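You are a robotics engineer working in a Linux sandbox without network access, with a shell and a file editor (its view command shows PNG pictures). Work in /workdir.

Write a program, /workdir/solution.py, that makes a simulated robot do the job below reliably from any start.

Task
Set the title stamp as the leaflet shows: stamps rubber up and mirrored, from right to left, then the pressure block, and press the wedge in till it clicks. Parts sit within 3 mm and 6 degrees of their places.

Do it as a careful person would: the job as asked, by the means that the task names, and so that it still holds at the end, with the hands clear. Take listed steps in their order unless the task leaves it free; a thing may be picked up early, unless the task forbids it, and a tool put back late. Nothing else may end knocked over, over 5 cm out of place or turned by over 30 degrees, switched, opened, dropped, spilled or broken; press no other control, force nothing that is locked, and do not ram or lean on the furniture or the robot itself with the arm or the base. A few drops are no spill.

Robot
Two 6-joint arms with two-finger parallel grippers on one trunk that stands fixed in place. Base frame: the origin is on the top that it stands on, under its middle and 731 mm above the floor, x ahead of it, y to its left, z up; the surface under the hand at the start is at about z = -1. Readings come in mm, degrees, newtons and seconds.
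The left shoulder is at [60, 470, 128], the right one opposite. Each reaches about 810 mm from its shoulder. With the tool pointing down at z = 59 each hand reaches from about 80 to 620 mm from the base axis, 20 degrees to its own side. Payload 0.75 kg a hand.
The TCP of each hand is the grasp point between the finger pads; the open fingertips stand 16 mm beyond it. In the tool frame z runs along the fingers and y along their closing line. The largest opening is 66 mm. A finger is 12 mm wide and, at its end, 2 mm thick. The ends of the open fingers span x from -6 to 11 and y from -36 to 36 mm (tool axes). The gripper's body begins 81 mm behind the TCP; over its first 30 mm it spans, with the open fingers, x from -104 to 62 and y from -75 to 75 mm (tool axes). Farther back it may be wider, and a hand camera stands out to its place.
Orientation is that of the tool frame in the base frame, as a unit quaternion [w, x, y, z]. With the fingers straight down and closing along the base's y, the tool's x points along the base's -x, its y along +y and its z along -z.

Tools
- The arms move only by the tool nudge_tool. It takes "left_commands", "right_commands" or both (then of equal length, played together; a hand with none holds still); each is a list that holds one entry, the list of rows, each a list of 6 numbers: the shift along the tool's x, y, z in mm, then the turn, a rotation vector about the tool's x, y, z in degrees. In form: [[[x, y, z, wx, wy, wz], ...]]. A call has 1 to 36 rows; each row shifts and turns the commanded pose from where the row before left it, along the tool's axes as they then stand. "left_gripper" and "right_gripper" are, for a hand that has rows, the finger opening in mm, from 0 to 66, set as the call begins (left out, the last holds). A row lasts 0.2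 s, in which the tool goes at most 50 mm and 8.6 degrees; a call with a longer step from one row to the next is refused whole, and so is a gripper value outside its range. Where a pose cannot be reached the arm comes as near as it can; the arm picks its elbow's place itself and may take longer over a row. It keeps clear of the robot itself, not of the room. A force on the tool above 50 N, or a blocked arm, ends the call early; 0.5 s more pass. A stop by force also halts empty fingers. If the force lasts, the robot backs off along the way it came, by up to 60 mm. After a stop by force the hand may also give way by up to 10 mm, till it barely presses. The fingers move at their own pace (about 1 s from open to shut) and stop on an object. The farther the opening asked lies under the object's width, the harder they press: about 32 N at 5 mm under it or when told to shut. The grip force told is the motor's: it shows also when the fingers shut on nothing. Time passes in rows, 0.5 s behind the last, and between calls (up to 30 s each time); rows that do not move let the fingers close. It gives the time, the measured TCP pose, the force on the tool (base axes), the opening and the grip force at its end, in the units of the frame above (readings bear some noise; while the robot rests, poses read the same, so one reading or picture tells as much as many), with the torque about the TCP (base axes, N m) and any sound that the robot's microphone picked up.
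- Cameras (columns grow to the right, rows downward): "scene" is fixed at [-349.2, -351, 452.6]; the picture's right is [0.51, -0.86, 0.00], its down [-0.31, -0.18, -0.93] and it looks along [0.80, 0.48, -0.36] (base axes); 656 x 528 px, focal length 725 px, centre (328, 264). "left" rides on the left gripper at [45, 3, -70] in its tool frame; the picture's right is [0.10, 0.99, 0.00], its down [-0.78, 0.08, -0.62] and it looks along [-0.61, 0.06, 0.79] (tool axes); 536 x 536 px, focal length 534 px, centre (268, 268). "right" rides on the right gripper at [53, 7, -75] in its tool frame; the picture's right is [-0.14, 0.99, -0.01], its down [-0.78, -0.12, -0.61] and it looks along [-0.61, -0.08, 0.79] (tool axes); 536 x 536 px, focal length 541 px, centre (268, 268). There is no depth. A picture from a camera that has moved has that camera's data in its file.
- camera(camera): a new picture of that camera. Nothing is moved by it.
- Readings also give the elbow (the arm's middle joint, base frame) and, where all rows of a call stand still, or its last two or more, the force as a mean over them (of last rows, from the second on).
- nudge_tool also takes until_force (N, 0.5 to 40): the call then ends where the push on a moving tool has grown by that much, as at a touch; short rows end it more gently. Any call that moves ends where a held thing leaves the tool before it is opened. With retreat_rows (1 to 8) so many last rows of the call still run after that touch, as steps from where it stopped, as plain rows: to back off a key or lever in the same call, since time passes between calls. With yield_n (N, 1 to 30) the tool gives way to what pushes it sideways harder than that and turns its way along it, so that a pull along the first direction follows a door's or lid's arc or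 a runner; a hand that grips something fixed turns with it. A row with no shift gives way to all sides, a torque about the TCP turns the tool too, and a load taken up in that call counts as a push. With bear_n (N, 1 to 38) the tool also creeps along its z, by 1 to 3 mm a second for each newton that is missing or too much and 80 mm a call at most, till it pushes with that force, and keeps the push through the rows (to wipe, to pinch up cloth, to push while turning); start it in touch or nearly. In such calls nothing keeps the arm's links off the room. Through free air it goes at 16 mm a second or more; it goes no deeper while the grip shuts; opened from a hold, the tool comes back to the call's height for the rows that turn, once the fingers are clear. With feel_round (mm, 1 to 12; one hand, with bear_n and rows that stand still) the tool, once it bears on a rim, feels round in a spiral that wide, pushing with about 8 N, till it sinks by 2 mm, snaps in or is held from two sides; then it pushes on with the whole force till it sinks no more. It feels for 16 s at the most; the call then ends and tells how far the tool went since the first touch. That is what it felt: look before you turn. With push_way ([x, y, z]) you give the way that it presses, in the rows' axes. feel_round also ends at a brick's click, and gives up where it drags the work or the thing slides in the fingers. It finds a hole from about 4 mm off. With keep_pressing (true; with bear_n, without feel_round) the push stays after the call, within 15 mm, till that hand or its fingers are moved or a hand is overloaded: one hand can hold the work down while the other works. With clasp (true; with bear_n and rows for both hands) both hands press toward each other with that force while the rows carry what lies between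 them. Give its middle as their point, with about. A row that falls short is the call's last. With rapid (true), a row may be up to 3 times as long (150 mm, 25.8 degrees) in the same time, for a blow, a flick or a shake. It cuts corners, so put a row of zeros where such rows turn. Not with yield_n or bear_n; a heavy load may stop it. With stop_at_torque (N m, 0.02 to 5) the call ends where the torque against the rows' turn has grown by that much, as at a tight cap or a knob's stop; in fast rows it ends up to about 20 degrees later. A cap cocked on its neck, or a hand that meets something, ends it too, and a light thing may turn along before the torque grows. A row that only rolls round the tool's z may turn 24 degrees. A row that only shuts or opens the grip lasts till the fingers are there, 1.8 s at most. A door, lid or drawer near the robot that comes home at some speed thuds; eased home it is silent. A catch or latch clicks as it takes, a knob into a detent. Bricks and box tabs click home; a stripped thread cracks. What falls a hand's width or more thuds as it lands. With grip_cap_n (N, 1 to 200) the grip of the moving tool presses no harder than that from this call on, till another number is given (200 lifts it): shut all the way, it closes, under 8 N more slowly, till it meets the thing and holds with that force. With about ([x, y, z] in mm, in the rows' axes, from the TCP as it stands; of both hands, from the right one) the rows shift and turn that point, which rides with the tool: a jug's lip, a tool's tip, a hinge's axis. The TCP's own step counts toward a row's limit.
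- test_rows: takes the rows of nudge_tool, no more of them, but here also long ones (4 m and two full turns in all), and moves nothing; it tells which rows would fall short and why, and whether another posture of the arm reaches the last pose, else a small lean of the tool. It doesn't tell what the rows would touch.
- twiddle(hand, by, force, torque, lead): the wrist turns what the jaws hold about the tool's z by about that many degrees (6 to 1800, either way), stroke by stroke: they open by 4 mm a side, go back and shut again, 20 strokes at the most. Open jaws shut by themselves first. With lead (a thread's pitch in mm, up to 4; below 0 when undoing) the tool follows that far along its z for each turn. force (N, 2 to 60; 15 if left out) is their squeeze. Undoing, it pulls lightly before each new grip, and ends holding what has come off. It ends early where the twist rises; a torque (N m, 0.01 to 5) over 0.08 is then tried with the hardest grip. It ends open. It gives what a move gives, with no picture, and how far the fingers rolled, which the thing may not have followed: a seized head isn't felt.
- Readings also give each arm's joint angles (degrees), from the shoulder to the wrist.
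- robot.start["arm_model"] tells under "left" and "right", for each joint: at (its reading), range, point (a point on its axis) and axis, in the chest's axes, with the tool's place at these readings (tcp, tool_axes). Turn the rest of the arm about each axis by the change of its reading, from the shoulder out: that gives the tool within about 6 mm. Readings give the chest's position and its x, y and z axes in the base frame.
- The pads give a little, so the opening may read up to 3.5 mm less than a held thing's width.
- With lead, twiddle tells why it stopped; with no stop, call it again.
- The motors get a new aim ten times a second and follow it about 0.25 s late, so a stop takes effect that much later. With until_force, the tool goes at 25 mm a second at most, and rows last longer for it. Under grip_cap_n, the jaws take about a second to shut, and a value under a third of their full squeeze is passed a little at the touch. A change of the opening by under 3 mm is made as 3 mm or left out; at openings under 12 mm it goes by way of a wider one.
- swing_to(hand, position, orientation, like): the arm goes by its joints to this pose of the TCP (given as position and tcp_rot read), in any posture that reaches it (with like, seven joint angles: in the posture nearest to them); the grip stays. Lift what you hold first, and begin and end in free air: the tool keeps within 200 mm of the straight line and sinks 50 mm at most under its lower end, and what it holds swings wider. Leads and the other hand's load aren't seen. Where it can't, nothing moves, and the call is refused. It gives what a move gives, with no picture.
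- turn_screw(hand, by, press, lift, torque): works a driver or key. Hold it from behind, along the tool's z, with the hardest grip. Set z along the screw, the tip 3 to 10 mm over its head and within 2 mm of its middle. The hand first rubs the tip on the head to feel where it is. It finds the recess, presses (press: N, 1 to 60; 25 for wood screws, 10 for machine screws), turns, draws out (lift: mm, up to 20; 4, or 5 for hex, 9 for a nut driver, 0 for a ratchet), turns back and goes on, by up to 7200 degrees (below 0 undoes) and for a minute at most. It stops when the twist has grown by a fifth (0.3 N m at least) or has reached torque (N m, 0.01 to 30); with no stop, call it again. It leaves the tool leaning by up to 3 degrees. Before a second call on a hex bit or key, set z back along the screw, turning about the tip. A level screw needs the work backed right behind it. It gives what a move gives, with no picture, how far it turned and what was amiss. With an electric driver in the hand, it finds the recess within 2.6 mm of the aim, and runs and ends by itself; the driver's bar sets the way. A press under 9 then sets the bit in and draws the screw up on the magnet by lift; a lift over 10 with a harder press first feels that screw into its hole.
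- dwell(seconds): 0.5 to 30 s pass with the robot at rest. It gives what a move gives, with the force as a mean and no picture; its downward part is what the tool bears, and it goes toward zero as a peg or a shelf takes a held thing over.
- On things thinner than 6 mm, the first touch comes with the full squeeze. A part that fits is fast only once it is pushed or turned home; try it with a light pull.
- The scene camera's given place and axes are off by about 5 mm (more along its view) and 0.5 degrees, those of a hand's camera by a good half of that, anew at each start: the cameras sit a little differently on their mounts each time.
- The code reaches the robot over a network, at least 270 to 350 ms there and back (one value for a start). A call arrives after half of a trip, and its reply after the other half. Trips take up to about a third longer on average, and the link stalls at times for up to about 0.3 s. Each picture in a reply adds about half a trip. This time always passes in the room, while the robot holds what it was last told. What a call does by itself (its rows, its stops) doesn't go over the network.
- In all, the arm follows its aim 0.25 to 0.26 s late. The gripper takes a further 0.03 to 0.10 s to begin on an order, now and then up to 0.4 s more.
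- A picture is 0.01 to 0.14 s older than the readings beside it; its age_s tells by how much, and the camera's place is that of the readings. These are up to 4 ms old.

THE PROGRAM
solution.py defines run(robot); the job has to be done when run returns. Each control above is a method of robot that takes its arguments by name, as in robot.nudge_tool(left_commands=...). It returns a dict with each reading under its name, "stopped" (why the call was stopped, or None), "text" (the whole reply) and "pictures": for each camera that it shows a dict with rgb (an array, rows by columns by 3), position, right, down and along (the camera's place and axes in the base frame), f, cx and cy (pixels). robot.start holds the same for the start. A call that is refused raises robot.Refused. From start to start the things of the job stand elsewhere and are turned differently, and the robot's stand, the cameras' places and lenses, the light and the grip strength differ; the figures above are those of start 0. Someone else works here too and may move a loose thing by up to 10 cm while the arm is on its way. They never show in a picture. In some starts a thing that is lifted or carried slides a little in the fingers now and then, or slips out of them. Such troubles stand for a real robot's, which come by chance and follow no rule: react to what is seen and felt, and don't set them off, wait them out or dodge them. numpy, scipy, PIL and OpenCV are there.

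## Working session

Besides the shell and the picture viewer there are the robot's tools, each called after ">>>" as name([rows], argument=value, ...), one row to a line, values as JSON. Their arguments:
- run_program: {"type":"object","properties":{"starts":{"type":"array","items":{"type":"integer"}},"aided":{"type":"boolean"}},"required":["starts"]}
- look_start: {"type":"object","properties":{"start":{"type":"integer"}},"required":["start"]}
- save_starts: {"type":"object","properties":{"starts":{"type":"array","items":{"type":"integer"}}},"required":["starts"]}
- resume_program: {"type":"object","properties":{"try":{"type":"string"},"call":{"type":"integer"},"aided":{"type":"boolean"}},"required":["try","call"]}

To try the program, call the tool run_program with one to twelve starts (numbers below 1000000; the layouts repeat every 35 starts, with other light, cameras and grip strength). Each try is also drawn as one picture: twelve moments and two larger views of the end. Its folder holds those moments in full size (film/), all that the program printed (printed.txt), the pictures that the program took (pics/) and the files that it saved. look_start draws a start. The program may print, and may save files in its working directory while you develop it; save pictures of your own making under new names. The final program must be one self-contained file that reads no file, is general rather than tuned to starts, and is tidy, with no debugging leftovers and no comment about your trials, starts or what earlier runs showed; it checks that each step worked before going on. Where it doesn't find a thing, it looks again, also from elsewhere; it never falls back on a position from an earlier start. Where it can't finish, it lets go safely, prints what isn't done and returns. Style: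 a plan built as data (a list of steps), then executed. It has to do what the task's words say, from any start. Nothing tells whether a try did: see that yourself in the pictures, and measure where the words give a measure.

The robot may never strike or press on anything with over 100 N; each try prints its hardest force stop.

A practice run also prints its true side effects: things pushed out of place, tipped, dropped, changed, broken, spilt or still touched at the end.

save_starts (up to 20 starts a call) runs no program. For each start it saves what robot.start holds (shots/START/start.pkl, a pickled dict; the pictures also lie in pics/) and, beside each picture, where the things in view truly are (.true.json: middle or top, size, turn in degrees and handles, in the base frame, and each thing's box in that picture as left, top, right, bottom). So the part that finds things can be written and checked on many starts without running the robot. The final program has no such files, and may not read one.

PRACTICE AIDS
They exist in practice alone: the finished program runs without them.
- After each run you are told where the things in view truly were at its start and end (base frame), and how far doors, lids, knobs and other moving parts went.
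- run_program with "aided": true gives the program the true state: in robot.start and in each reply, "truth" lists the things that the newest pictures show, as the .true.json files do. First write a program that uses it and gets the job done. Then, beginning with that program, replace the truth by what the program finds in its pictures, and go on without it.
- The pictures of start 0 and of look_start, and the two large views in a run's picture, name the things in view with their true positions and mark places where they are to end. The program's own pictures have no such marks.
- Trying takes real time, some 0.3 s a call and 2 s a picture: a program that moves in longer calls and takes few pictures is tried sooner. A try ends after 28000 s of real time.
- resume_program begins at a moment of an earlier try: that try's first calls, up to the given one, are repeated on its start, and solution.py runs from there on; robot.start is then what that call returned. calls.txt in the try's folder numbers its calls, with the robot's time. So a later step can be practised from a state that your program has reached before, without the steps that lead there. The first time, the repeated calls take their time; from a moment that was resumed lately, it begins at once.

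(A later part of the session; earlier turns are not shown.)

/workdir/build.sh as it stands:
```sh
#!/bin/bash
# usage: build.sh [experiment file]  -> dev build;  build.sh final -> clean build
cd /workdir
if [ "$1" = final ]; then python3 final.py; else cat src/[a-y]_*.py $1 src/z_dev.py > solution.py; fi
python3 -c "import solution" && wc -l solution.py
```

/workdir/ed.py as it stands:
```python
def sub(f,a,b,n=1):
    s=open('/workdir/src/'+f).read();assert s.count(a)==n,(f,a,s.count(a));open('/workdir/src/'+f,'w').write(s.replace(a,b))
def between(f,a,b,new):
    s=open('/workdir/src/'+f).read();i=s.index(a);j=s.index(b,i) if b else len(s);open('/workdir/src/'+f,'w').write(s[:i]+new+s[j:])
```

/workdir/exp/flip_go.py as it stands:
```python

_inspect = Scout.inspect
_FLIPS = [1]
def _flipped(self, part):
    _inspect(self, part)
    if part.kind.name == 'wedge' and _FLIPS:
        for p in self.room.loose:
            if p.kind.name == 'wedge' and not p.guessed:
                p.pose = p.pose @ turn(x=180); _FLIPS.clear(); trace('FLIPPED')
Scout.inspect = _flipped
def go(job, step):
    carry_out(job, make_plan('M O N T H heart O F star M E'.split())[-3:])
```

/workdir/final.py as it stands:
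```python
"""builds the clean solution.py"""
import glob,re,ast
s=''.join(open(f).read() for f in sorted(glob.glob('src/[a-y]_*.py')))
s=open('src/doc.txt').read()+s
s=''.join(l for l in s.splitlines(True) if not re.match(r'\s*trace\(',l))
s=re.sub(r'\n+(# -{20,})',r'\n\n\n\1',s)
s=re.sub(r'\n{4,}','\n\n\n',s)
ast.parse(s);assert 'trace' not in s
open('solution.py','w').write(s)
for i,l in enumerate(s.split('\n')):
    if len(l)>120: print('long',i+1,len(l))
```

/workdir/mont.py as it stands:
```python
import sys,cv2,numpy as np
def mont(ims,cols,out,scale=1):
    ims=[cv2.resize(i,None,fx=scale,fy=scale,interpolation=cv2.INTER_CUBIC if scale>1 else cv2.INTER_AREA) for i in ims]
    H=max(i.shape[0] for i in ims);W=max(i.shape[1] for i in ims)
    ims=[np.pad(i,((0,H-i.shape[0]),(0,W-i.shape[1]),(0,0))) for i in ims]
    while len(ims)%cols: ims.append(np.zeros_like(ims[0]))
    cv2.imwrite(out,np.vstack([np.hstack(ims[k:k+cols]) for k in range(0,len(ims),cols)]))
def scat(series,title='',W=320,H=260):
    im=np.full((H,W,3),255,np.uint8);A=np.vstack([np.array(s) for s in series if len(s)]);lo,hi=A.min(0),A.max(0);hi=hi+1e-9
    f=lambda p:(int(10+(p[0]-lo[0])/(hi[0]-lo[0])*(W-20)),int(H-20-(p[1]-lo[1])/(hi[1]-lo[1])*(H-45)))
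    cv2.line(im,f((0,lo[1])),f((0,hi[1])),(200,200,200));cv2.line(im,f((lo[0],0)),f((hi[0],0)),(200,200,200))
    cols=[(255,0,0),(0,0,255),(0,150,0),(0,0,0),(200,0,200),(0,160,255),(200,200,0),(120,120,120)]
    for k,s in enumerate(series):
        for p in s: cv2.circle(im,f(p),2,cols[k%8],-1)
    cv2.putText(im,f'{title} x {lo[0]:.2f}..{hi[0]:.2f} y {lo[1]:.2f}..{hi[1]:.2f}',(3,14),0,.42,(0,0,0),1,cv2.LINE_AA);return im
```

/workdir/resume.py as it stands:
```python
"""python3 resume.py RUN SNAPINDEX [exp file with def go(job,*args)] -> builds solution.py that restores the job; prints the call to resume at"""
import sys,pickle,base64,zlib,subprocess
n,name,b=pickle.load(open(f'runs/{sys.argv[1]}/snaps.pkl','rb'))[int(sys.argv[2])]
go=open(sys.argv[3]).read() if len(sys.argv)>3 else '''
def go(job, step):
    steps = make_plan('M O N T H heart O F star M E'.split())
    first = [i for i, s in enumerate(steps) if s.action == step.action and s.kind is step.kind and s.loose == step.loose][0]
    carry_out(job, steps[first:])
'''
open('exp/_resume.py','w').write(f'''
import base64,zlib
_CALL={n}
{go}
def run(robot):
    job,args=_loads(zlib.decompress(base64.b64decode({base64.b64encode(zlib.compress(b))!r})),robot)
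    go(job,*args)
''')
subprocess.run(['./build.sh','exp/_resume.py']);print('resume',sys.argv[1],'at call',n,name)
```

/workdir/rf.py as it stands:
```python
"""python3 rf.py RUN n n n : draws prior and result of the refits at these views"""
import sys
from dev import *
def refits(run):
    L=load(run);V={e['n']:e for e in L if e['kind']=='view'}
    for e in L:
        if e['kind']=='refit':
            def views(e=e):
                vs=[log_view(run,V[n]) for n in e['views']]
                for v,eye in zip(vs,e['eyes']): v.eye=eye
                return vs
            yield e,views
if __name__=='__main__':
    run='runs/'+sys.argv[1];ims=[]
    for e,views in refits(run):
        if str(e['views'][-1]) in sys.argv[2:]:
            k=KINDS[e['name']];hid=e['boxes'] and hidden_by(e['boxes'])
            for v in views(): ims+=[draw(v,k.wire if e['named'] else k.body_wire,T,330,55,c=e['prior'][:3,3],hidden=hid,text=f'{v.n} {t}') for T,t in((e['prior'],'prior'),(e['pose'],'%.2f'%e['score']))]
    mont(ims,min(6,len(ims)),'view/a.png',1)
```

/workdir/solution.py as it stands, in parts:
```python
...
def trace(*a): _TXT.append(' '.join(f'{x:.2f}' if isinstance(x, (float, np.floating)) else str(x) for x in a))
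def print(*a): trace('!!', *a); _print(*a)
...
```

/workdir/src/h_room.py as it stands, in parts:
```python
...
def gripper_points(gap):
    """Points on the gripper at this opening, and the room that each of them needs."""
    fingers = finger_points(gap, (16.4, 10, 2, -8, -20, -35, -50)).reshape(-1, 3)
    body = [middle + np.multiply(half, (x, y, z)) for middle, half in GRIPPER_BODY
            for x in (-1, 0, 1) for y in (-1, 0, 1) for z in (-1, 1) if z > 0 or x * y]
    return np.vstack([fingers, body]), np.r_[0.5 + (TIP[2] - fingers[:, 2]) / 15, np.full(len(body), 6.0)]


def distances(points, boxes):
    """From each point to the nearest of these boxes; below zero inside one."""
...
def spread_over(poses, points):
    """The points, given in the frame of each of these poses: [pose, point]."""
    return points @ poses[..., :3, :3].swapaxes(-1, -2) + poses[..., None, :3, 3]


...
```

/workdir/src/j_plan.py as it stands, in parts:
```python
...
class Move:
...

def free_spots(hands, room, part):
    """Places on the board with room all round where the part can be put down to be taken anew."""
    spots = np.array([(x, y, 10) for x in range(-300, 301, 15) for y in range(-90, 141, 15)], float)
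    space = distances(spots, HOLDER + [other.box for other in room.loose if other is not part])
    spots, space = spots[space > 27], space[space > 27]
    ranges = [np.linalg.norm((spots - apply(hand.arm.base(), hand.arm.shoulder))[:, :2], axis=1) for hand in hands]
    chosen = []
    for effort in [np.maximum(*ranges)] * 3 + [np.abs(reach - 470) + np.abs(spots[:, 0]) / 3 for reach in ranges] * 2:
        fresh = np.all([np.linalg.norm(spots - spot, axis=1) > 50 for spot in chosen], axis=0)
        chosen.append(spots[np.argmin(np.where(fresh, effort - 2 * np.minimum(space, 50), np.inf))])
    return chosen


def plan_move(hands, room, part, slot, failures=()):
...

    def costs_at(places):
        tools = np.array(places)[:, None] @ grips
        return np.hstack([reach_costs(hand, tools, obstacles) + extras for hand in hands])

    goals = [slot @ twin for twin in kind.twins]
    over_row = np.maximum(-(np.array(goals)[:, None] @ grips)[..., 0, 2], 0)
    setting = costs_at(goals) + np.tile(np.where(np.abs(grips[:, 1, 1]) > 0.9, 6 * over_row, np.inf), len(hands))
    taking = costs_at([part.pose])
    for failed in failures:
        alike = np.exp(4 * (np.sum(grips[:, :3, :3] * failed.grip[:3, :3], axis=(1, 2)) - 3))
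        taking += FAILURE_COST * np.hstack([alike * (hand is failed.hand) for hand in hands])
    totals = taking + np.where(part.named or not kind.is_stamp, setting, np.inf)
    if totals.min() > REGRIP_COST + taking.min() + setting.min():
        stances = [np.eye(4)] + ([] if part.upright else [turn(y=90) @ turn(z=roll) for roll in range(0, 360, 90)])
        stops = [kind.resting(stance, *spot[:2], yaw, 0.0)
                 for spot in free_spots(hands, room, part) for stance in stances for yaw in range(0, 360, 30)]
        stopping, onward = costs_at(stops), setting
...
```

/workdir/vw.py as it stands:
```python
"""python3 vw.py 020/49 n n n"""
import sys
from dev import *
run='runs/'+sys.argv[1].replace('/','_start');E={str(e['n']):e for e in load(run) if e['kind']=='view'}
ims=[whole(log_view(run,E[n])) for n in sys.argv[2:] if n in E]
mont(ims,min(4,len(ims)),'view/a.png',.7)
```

```bash
cd /workdir && cp final_v1.py solution.py; grep -A45 FLIPPED runs/040_start967273/trace.txt | cut -c1-150; cat rg.py
```

```text
FLIPPED
wedge [ 77.77 104.56   5.  ] right [-90.  90.  16.] [-0.12  0.6  -0.79] [-0.79  0.   -0.61] [ 0.61 -0.   -0.79]
    refit [350] wedge [-0.07  0.35  0.   -0.    0.   -0.01] 0.96 of 0.96 0.96 0.96 0.96 0.96 0.58 0.96 seen 1.00 paint 0.49 glyph -
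    refit [352] wedge [-0.05  0.19  0.   -0.    0.   -0.06] 0.93 of 0.92 0.90 0.92 0.92 0.93 0.92 0.93 seen 1.00 paint 0.49 glyph -
    refit [356] wedge [ 0.5   0.36 -0.44 -0.25  2.45 -0.01] 0.97 of 0.97 0.93 0.97 0.98 0.98 0.98 0.84 seen 0.63 paint 0.50 glyph -
    refit [358] wedge [ 0.04  0.01  0.02 -0.    0.09  0.01] 0.98 of 0.98 0.92 0.98 0.98 0.98 0.98 0.98 seen 0.63 paint 0.97 glyph -
wedge [-91.02  88.49  16.  ] left [-105.5    0.    26. ] [ 0. -0. -1.] [ 0. -0. -1.] [-1.  0. -0.]
    refit [365] wedge [-1.66 -0.06  0.    0.    0.   -0.04] 0.70 of 0.70 0.58 0.66 0.66 0.62 0.58 0.52 seen 1.00 paint 0.81 glyph -
    refit [369] wedge [-1.62 -0.    0.    0.    0.    1.46] 0.72 of 0.70 0.64 0.72 0.72 0.71 0.68 0.64 seen 1.00 paint 0.89 glyph -
    refit [374] wedge [-0.75  0.67  1.35 -0.29  0.76 -0.2 ] 0.93 of 0.93 0.79 0.81 0.94 0.93 0.65 0.53 seen 0.62 paint 0.88 glyph -
SNAP 1 374 insert
    refit [376] wedge [-0.   -0.03  0.01  0.03  0.03  0.  ] 0.88 of 0.92 0.82 0.82 0.91 0.91 0.70 0.88 seen 0.62 paint 0.90 glyph -
    refit [379] wedge [-0.02 -0.03  0.    0.04 -0.   -0.  ] 0.89 of 0.80 0.86 0.81 0.89 0.93 0.91 0.89 seen 0.61 paint 0.88 glyph -
  rim [ 0.74 -0.27 16.07 -0.12 -0.03  0.07]
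  in [ 1.17  0.88  1.79  0.25 -0.16 -0.37] [0.1, 0.5, 3.3]
  slid [ 1.21  0.18 -0.17 -0.03  0.2  -0.06] [-2.0, 5.4, 0.4]
    refit [388] wedge [ 0.46 -0.05  0.66  0.16  4.72  0.02] 0.62 of 0.59 0.61 0.54 0.47 0.62 0.54 0.41 seen 0.84 paint 0.52 glyph -
    refit [388] wedge [ 0.25  0.02  0.06 -0.    0.38 -0.  ] 0.85 of 0.89 0.51 0.79 0.80 0.89 0.41 0.85 seen 0.70 paint 0.72 glyph -
    refit [388, 390, 392] wedge [ 0.3   0.4  -0.03  0.07  2.69 -0.03] 0.55 of 0.55 0.51 0.51 0.51 0.54 0.48 0.42 seen 0.84 paint 0.56 glyph -
    refit [388, 390, 392] wedge [ 0.41  0.39 -0.11  0.17  0.05 -0.3 ] 0.86 of 0.86 0.50 0.79 0.86 0.86 0.48 0.80 seen 0.71 paint 0.72 glyph -
!! wedge: it does not sit right
    refit [394] block [ 0.28  0.01  0.04 -0.    0.4  -0.  ] 0.94 of 0.95 0.92 0.95 0.95 0.95 0.94 0.94 seen 0.44 paint 0.96 glyph -
wedge [-105.09    0.39   25.89] right [90. 75.  5.] [-0.61  0.01 -0.79] [-0.79  0.   -0.61] [ 0.61 -0.   -0.79]
    refit [399] wedge [ 0.62  0.08  0.    0.   -0.   -0.48] 0.75 of 0.75 0.73 0.72 0.73 0.72 0.56 0.68 seen 0.62 paint 0.68 glyph -
    refit [401] wedge [-0.03  0.01  0.   -0.    0.   -0.05] 0.80 of 0.79 0.53 0.73 0.83 0.80 0.73 0.80 seen 0.61 paint 0.66 glyph -
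    refit [406] wedge [ 0.56  0.55  0.53 -0.5   3.19 -0.41] 0.87 of 0.87 0.59 0.58 0.88 0.65 0.87 0.38 seen 0.39 paint 0.69 glyph -
    refit [408] wedge [ 0.57 -0.73 -0.27  0.94  0.37  0.28] 0.94 of 0.94 0.39 0.91 0.94 0.85 0.85 0.84 seen 0.35 paint 0.52 glyph -
wedge [89.3  74.42  5.  ] left [-105.5    0.    26. ] [ 0.61 -0.   -0.79] [ 0.79  0.   -0.61] [-0.61  0.   -0.79]
    refit [415] wedge [-0.1   0.65  0.    0.    0.    0.02] 0.42 of 0.44 0.35 0.42 0.40 0.39 0.45 0.42 seen 1.00 paint 0.21 glyph -
!! wedge: it is no longer where it was
noted wedge [86.24 72.53  5.  ] 0.40
inspected wedge [93.44 74.39 -5.87] [-0.49  0.03 -0.87] 0.34
noted wedge [88.1  73.82  5.  ] 0.34
inspected wedge [91.27 73.36 -9.83] [0.52 0.01 0.85] 0.39
inspected wedge [-109.66   -2.62   12.13] [ 0.34 -0.43  0.84] 0.20
inspected wedge [-102.94   -2.4    18.03] [0.01 1.   0.07] 0.21
noted wedge [95.96 68.43 16.  ] 0.35
inspected wedge [88.38 73.84 -0.75] [0.85 0.01 0.53] 0.29
noted wedge [86.66 72.94  5.  ] 0.51
inspected wedge [93.73 73.75 -6.25] [-0.52 -0.01 -0.85] 0.39
inspected wedge [-100.17   -3.69   21.31] [0.26 0.88 0.4 ] 0.18
noted wedge [88.07 73.25  5.  ] 0.48
inspected wedge [89.25 72.91 -0.04] [0.84 0.07 0.54] 0.26
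inspected wedge [-102.85   -2.71   19.55] [0.52 0.82 0.25] 0.21
inspected wedge [-101.2    -3.01   18.15] [0.27 0.93 0.24] 0.21
!! cpu 230 calls 601
"""python3 rg.py 018/13:242 ... : prior and result of refits across runs"""
import sys
from rf import *
ims=[]
for a in sys.argv[1:]:
    r,n=a.split(':');run='runs/'+r.replace('/','_start')
    for e,views in refits(run):
        if str(e['views'][-1])==n:
            k=KINDS[e['name']];hid=e['boxes'] and hidden_by(e['boxes'])
            for v in views()[-1:]: ims+=[draw(v,k.wire if e['named'] else k.body_wire,T,250,55,c=e['prior'][:3,3],hidden=hid,text=f'{a} {t}') for T,t in((e['prior'],'prior'),(e['pose'],'%.2f'%e['score']))]
mont(ims,min(6,len(ims)),'view/a.png',1)
```

```bash
cd /workdir && python vw.py 040/967273 401 406 408 415
```

```text
pictures 104 views 103
```

View /workdir/view/a.png

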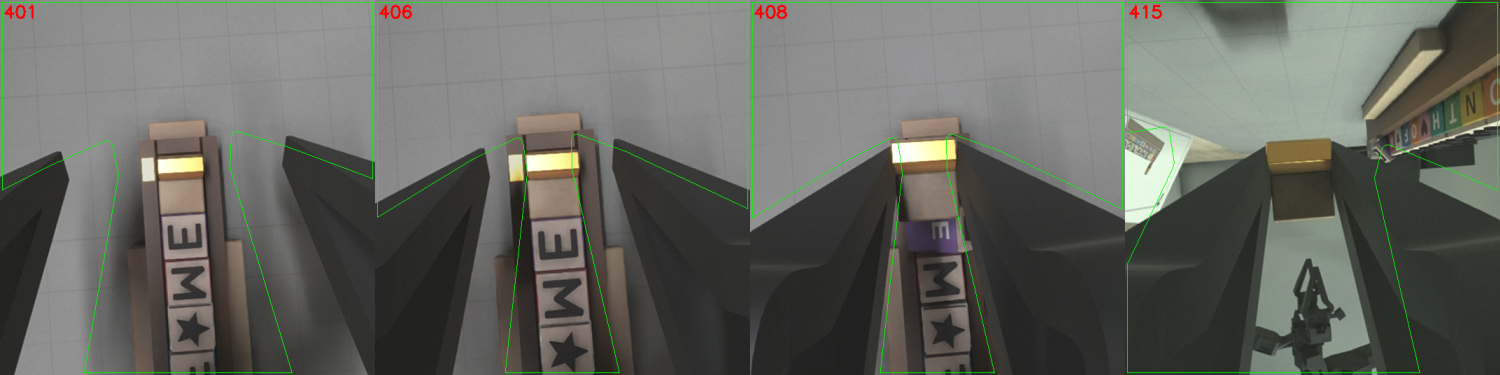

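```bash
cd /workdir && python - <<'E'
from ed import *
sub('j_plan.py','''def free_spots(hands, room, part):''','''def catching_costs(room, part, grips):
    """What each of these grips costs for shutting the fingers on another part as well."""
    others = [other.box for other in room.loose + room.row if other is not part]
    space = distances(spread_over(part.pose @ grips, gripper_points(8)[0]), others).min(axis=-1)
    return 4 * np.maximum(1 - space, 0)


def free_spots(hands, room, part):''')
sub('j_plan.py','''    taking = costs_at([part.pose])
''','''    taking = costs_at([part.pose]) + np.tile(catching_costs(room, part, grips), len(hands))
''')
E
python resume.py 039_start967273 24 exp/flip_go.py
```

```text
1853 solution.py
resume 039_start967273 at call 337 set
```

>>> resume_program(try="039_start967273", call=337)

```text
start 967273: the program ran to its end; ended at 1074 s after 128 calls; force stops 0; side effects: none; picture: runs/041_start967273/film.png
truly, at the start (base frame, mm): letter stamp middle [266.0, 223.0, 23.0], turned -10.0 degrees; letter stamp middle [272.0, -293.0, 23.0], turned 68.0 degrees; letter stamp middle [245.0, 116.0, 23.0], turned 144.0 degrees; letter stamp middle [379.0, -308.0, 23.0], turned -88.0 degrees; letter stamp middle [225.0, 329.0, 23.0], turned -79.0 degrees; heart stamp middle [193.0, -193.0, 23.0], turned -153.0 degrees; letter stamp middle [294.0, 160.0, 23.0], turned 4.0 degrees; letter stamp middle [232.0, -344.0, 23.0], turned 177.0 degrees; star stamp middle [342.0, 104.0, 23.0], turned -58.0 degrees; letter stamp middle [378.0, -178.0, 23.0], turned 68.0 degrees; letter stamp middle [194.0, 196.0, 23.0], turned -132.0 degrees; pressure block middle [409.0, -15.0, 21.0], turned 160.0 degrees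; locking wedge middle [384.0, -82.0, 13.0], turned -157.0 degrees; spare peg middle [360.0, -253.0, 23.0], turned -91.0 degrees; stamp holder middle [265.0, -28.0, 19.0], turned -78.0 degrees; setting board middle [295.0, -21.0, 4.0], turned -78.0 degrees
truly, at the end (base frame, mm): letter stamp middle [253.0, 30.0, 33.0], turned -78.0 degrees; letter stamp middle [283.0, -111.0, 33.0], turned 102.0 degrees; letter stamp middle [280.0, -93.0, 33.0], turned 102.0 degrees; letter stamp middle [275.0, -76.0, 33.0], turned -78.0 degrees; letter stamp middle [272.0, -58.0, 33.0], turned 102.0 degrees; heart stamp middle [268.0, -40.0, 33.0], turned -78.0 degrees; letter stamp middle [264.0, -23.0, 33.0], turned -78.0 degrees; letter stamp middle [260.0, -5.0, 33.0], turned -78.0 degrees; star stamp middle [257.0, 13.0, 33.0], turned -78.0 degrees; letter stamp middle [287.0, -128.0, 33.0], turned -78.0 degrees; letter stamp middle [249.0, 48.0, 33.0], turned -78.0 degrees; pressure block middle [246.0, 63.0, 31.0], turned -78.0 degrees; locking wedge middle [244.0, 76.0, 34.0], turned -78.0 degrees; stamp holder middle [266.0, -28.0, 19.0], turned -78.0 degrees; setting board middle [295.0, -21.0, 4.0], turned -78.0 degrees; spare peg middle [360.0, -253.0, 23.0], turned -91.0 degrees
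wedge: it does not sit right
cpu 59 calls 465
```

```bash
cd /workdir && grep -A70 FLIPPED runs/041_start967273/trace.txt | grep -v "refit\|press " | cut -c1-150; python resume.py 039_start53 24 exp/flip_go.py
```

```text
FLIPPED
wedge [ 77.77 104.57   5.  ] right [-90.  90.  16.] [-0.12  0.6  -0.79] [-0.79  0.   -0.61] [ 0.61 -0.   -0.79]
wedge [-90.39  89.23  16.  ] left [-105.5    0.    26. ] [ 0. -0. -1.] [ 0. -0. -1.] [-1.  0. -0.]
SNAP 1 375 insert
  rim [-1.04 -0.05 15.53 -0.04  0.31  0.31]
  in [ 0.94 -0.21  1.16 -0.06 -0.26 -0.14] [0.3, 0.5, 2.9]
  slid [ 0.47  0.52 -0.14  0.26  0.27 -0.13] [-3.7, 7.6, 1.6]
!! wedge: it does not sit right
wedge [-104.8     0.23   25.68] left [-90.  90.   5.] [ 0.79 -0.   -0.61] [ 0.    0.61 -0.79] [-0.    0.79  0.61]
wedge [-88.83  90.33   5.  ] left [-105.5    0.    26. ] [ 0.   -0.61 -0.79] [ 0.79 -0.   -0.61] [ 0.61 -0.    0.79]
SNAP 2 425 insert
  rim [ 0.31  0.23 17.19  0.12 -0.33  0.31]
  in [ 0.3   0.1   1.76  0.28 -0.25  0.17] [-0.7, 0.1, 4.5]
  slid [ 0.55  0.45  1.38  0.12 -0.04  0.16] [-6.0, 14.8, 9.7]
SNAP 3 441 press
CALL 452 ['heard: snap']
SNAP 4 453 check
holder at [ 0.04  0.28  0.    0.    0.   -0.15]
!! cpu 59 calls 465
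1853 solution.py
resume 039_start53 at call 347 set
```

>>> resume_program(try="039_start53", call=347)

```text
start 53: the program ran to its end; ended at 1201 s after 167 calls; force stops 0; side effects: none; picture: runs/042_start53/film.png
truly, at the start (base frame, mm): letter stamp middle [307.0, 238.0, 29.0], turned 43.0 degrees; letter stamp middle [314.0, -325.0, 29.0], turned -114.0 degrees; letter stamp middle [155.0, 99.0, 29.0], turned -159.0 degrees; letter stamp middle [397.0, -341.0, 29.0], turned 137.0 degrees; letter stamp middle [266.0, 319.0, 29.0], turned -176.0 degrees; heart stamp middle [220.0, -228.0, 29.0], turned -152.0 degrees; letter stamp middle [291.0, 125.0, 29.0], turned -13.0 degrees; letter stamp middle [292.0, -401.0, 29.0], turned 99.0 degrees; star stamp middle [416.0, 41.0, 29.0], turned -77.0 degrees; letter stamp middle [357.0, -156.0, 29.0], turned -54.0 degrees; letter stamp middle [179.0, 185.0, 29.0], turned -178.0 degrees; pressure block middle [414.0, -21.0, 27.0], turned 124.0 degrees; locking wedge middle [445.0, -116.0, 19.0], turned 134.0 degrees; spare peg middle [373.0, -283.0, 29.0], turned -92.0 degrees; stamp holder middle [282.0, -57.0, 25.0], turned -79.0 degrees; spare peg middle [197.0, 232.0, 29.0], turned -87.0 degrees
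truly, at the end (base frame, mm): letter stamp middle [270.0, 1.0, 39.0], turned -78.0 degrees; letter stamp middle [298.0, -140.0, 39.0], turned -78.0 degrees; letter stamp middle [295.0, -122.0, 39.0], turned 102.0 degrees; letter stamp middle [291.0, -105.0, 39.0], turned -78.0 degrees; letter stamp middle [288.0, -87.0, 39.0], turned -78.0 degrees; heart stamp middle [284.0, -69.0, 39.0], turned -78.0 degrees; letter stamp middle [281.0, -52.0, 39.0], turned -78.0 degrees; letter stamp middle [277.0, -34.0, 39.0], turned -78.0 degrees; star stamp middle [274.0, -16.0, 39.0], turned -78.0 degrees; letter stamp middle [302.0, -157.0, 39.0], turned -78.0 degrees; letter stamp middle [266.0, 19.0, 39.0], turned -78.0 degrees; pressure block middle [263.0, 34.0, 37.0], turned 102.0 degrees; locking wedge middle [260.0, 47.0, 40.0], turned 102.0 degrees; stamp holder middle [282.0, -57.0, 25.0], turned -78.0 degrees; setting board middle [311.0, -51.0, 10.0], turned -79.0 degrees; spare peg middle [374.0, -283.0, 29.0], turned -92.0 degrees
wedge: the left hand is held up on its way down
wedge: it does not sit right
wedge: the left arm stopped: stopped in row 1 (left hand): the held thing left the tool; the commanded pose is now the measured one
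cpu 83 calls 514
```

```bash
cd /workdir; ./build.sh final; cp solution.py final_v2.py; python - <<'E'
from dev import *
F=sorted(glob.glob('runs/041_start967273/pics/*.png'),key=lambda f:int(f.split('/')[-1].split('_')[0]))[-4:]
mont([np.clip(cv2.imread(f)*1.5,0,255).astype(np.uint8)[::-1,::-1] for f in F],2,'view/a.png',1.15)
E
```

```text
1778 solution.py
```

View /workdir/view/a.png

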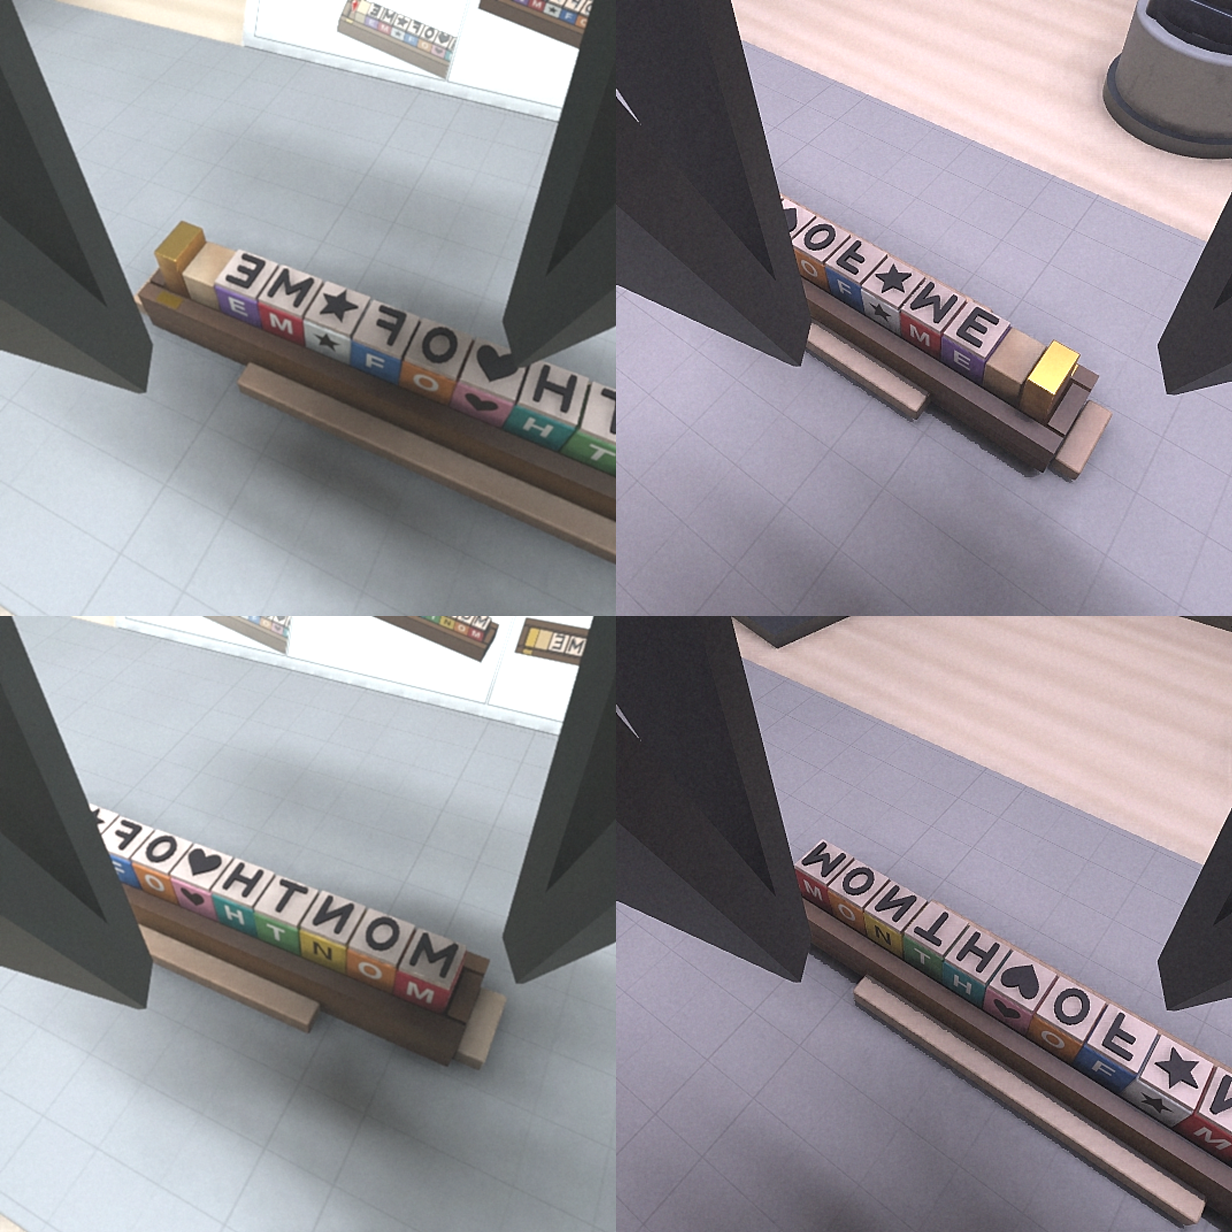

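```bash
cd /workdir && cmp solution.py final_v2.py && grep -c "trace(" solution.py; python -c "print([s%35 for s in (100001,120016,140021,160037,180053,200069,220085,240101,260117,280133,300149,320165)])"
```

```text
0
[6, 1, 21, 17, 13, 9, 5, 1, 32, 28, 24, 20]
```

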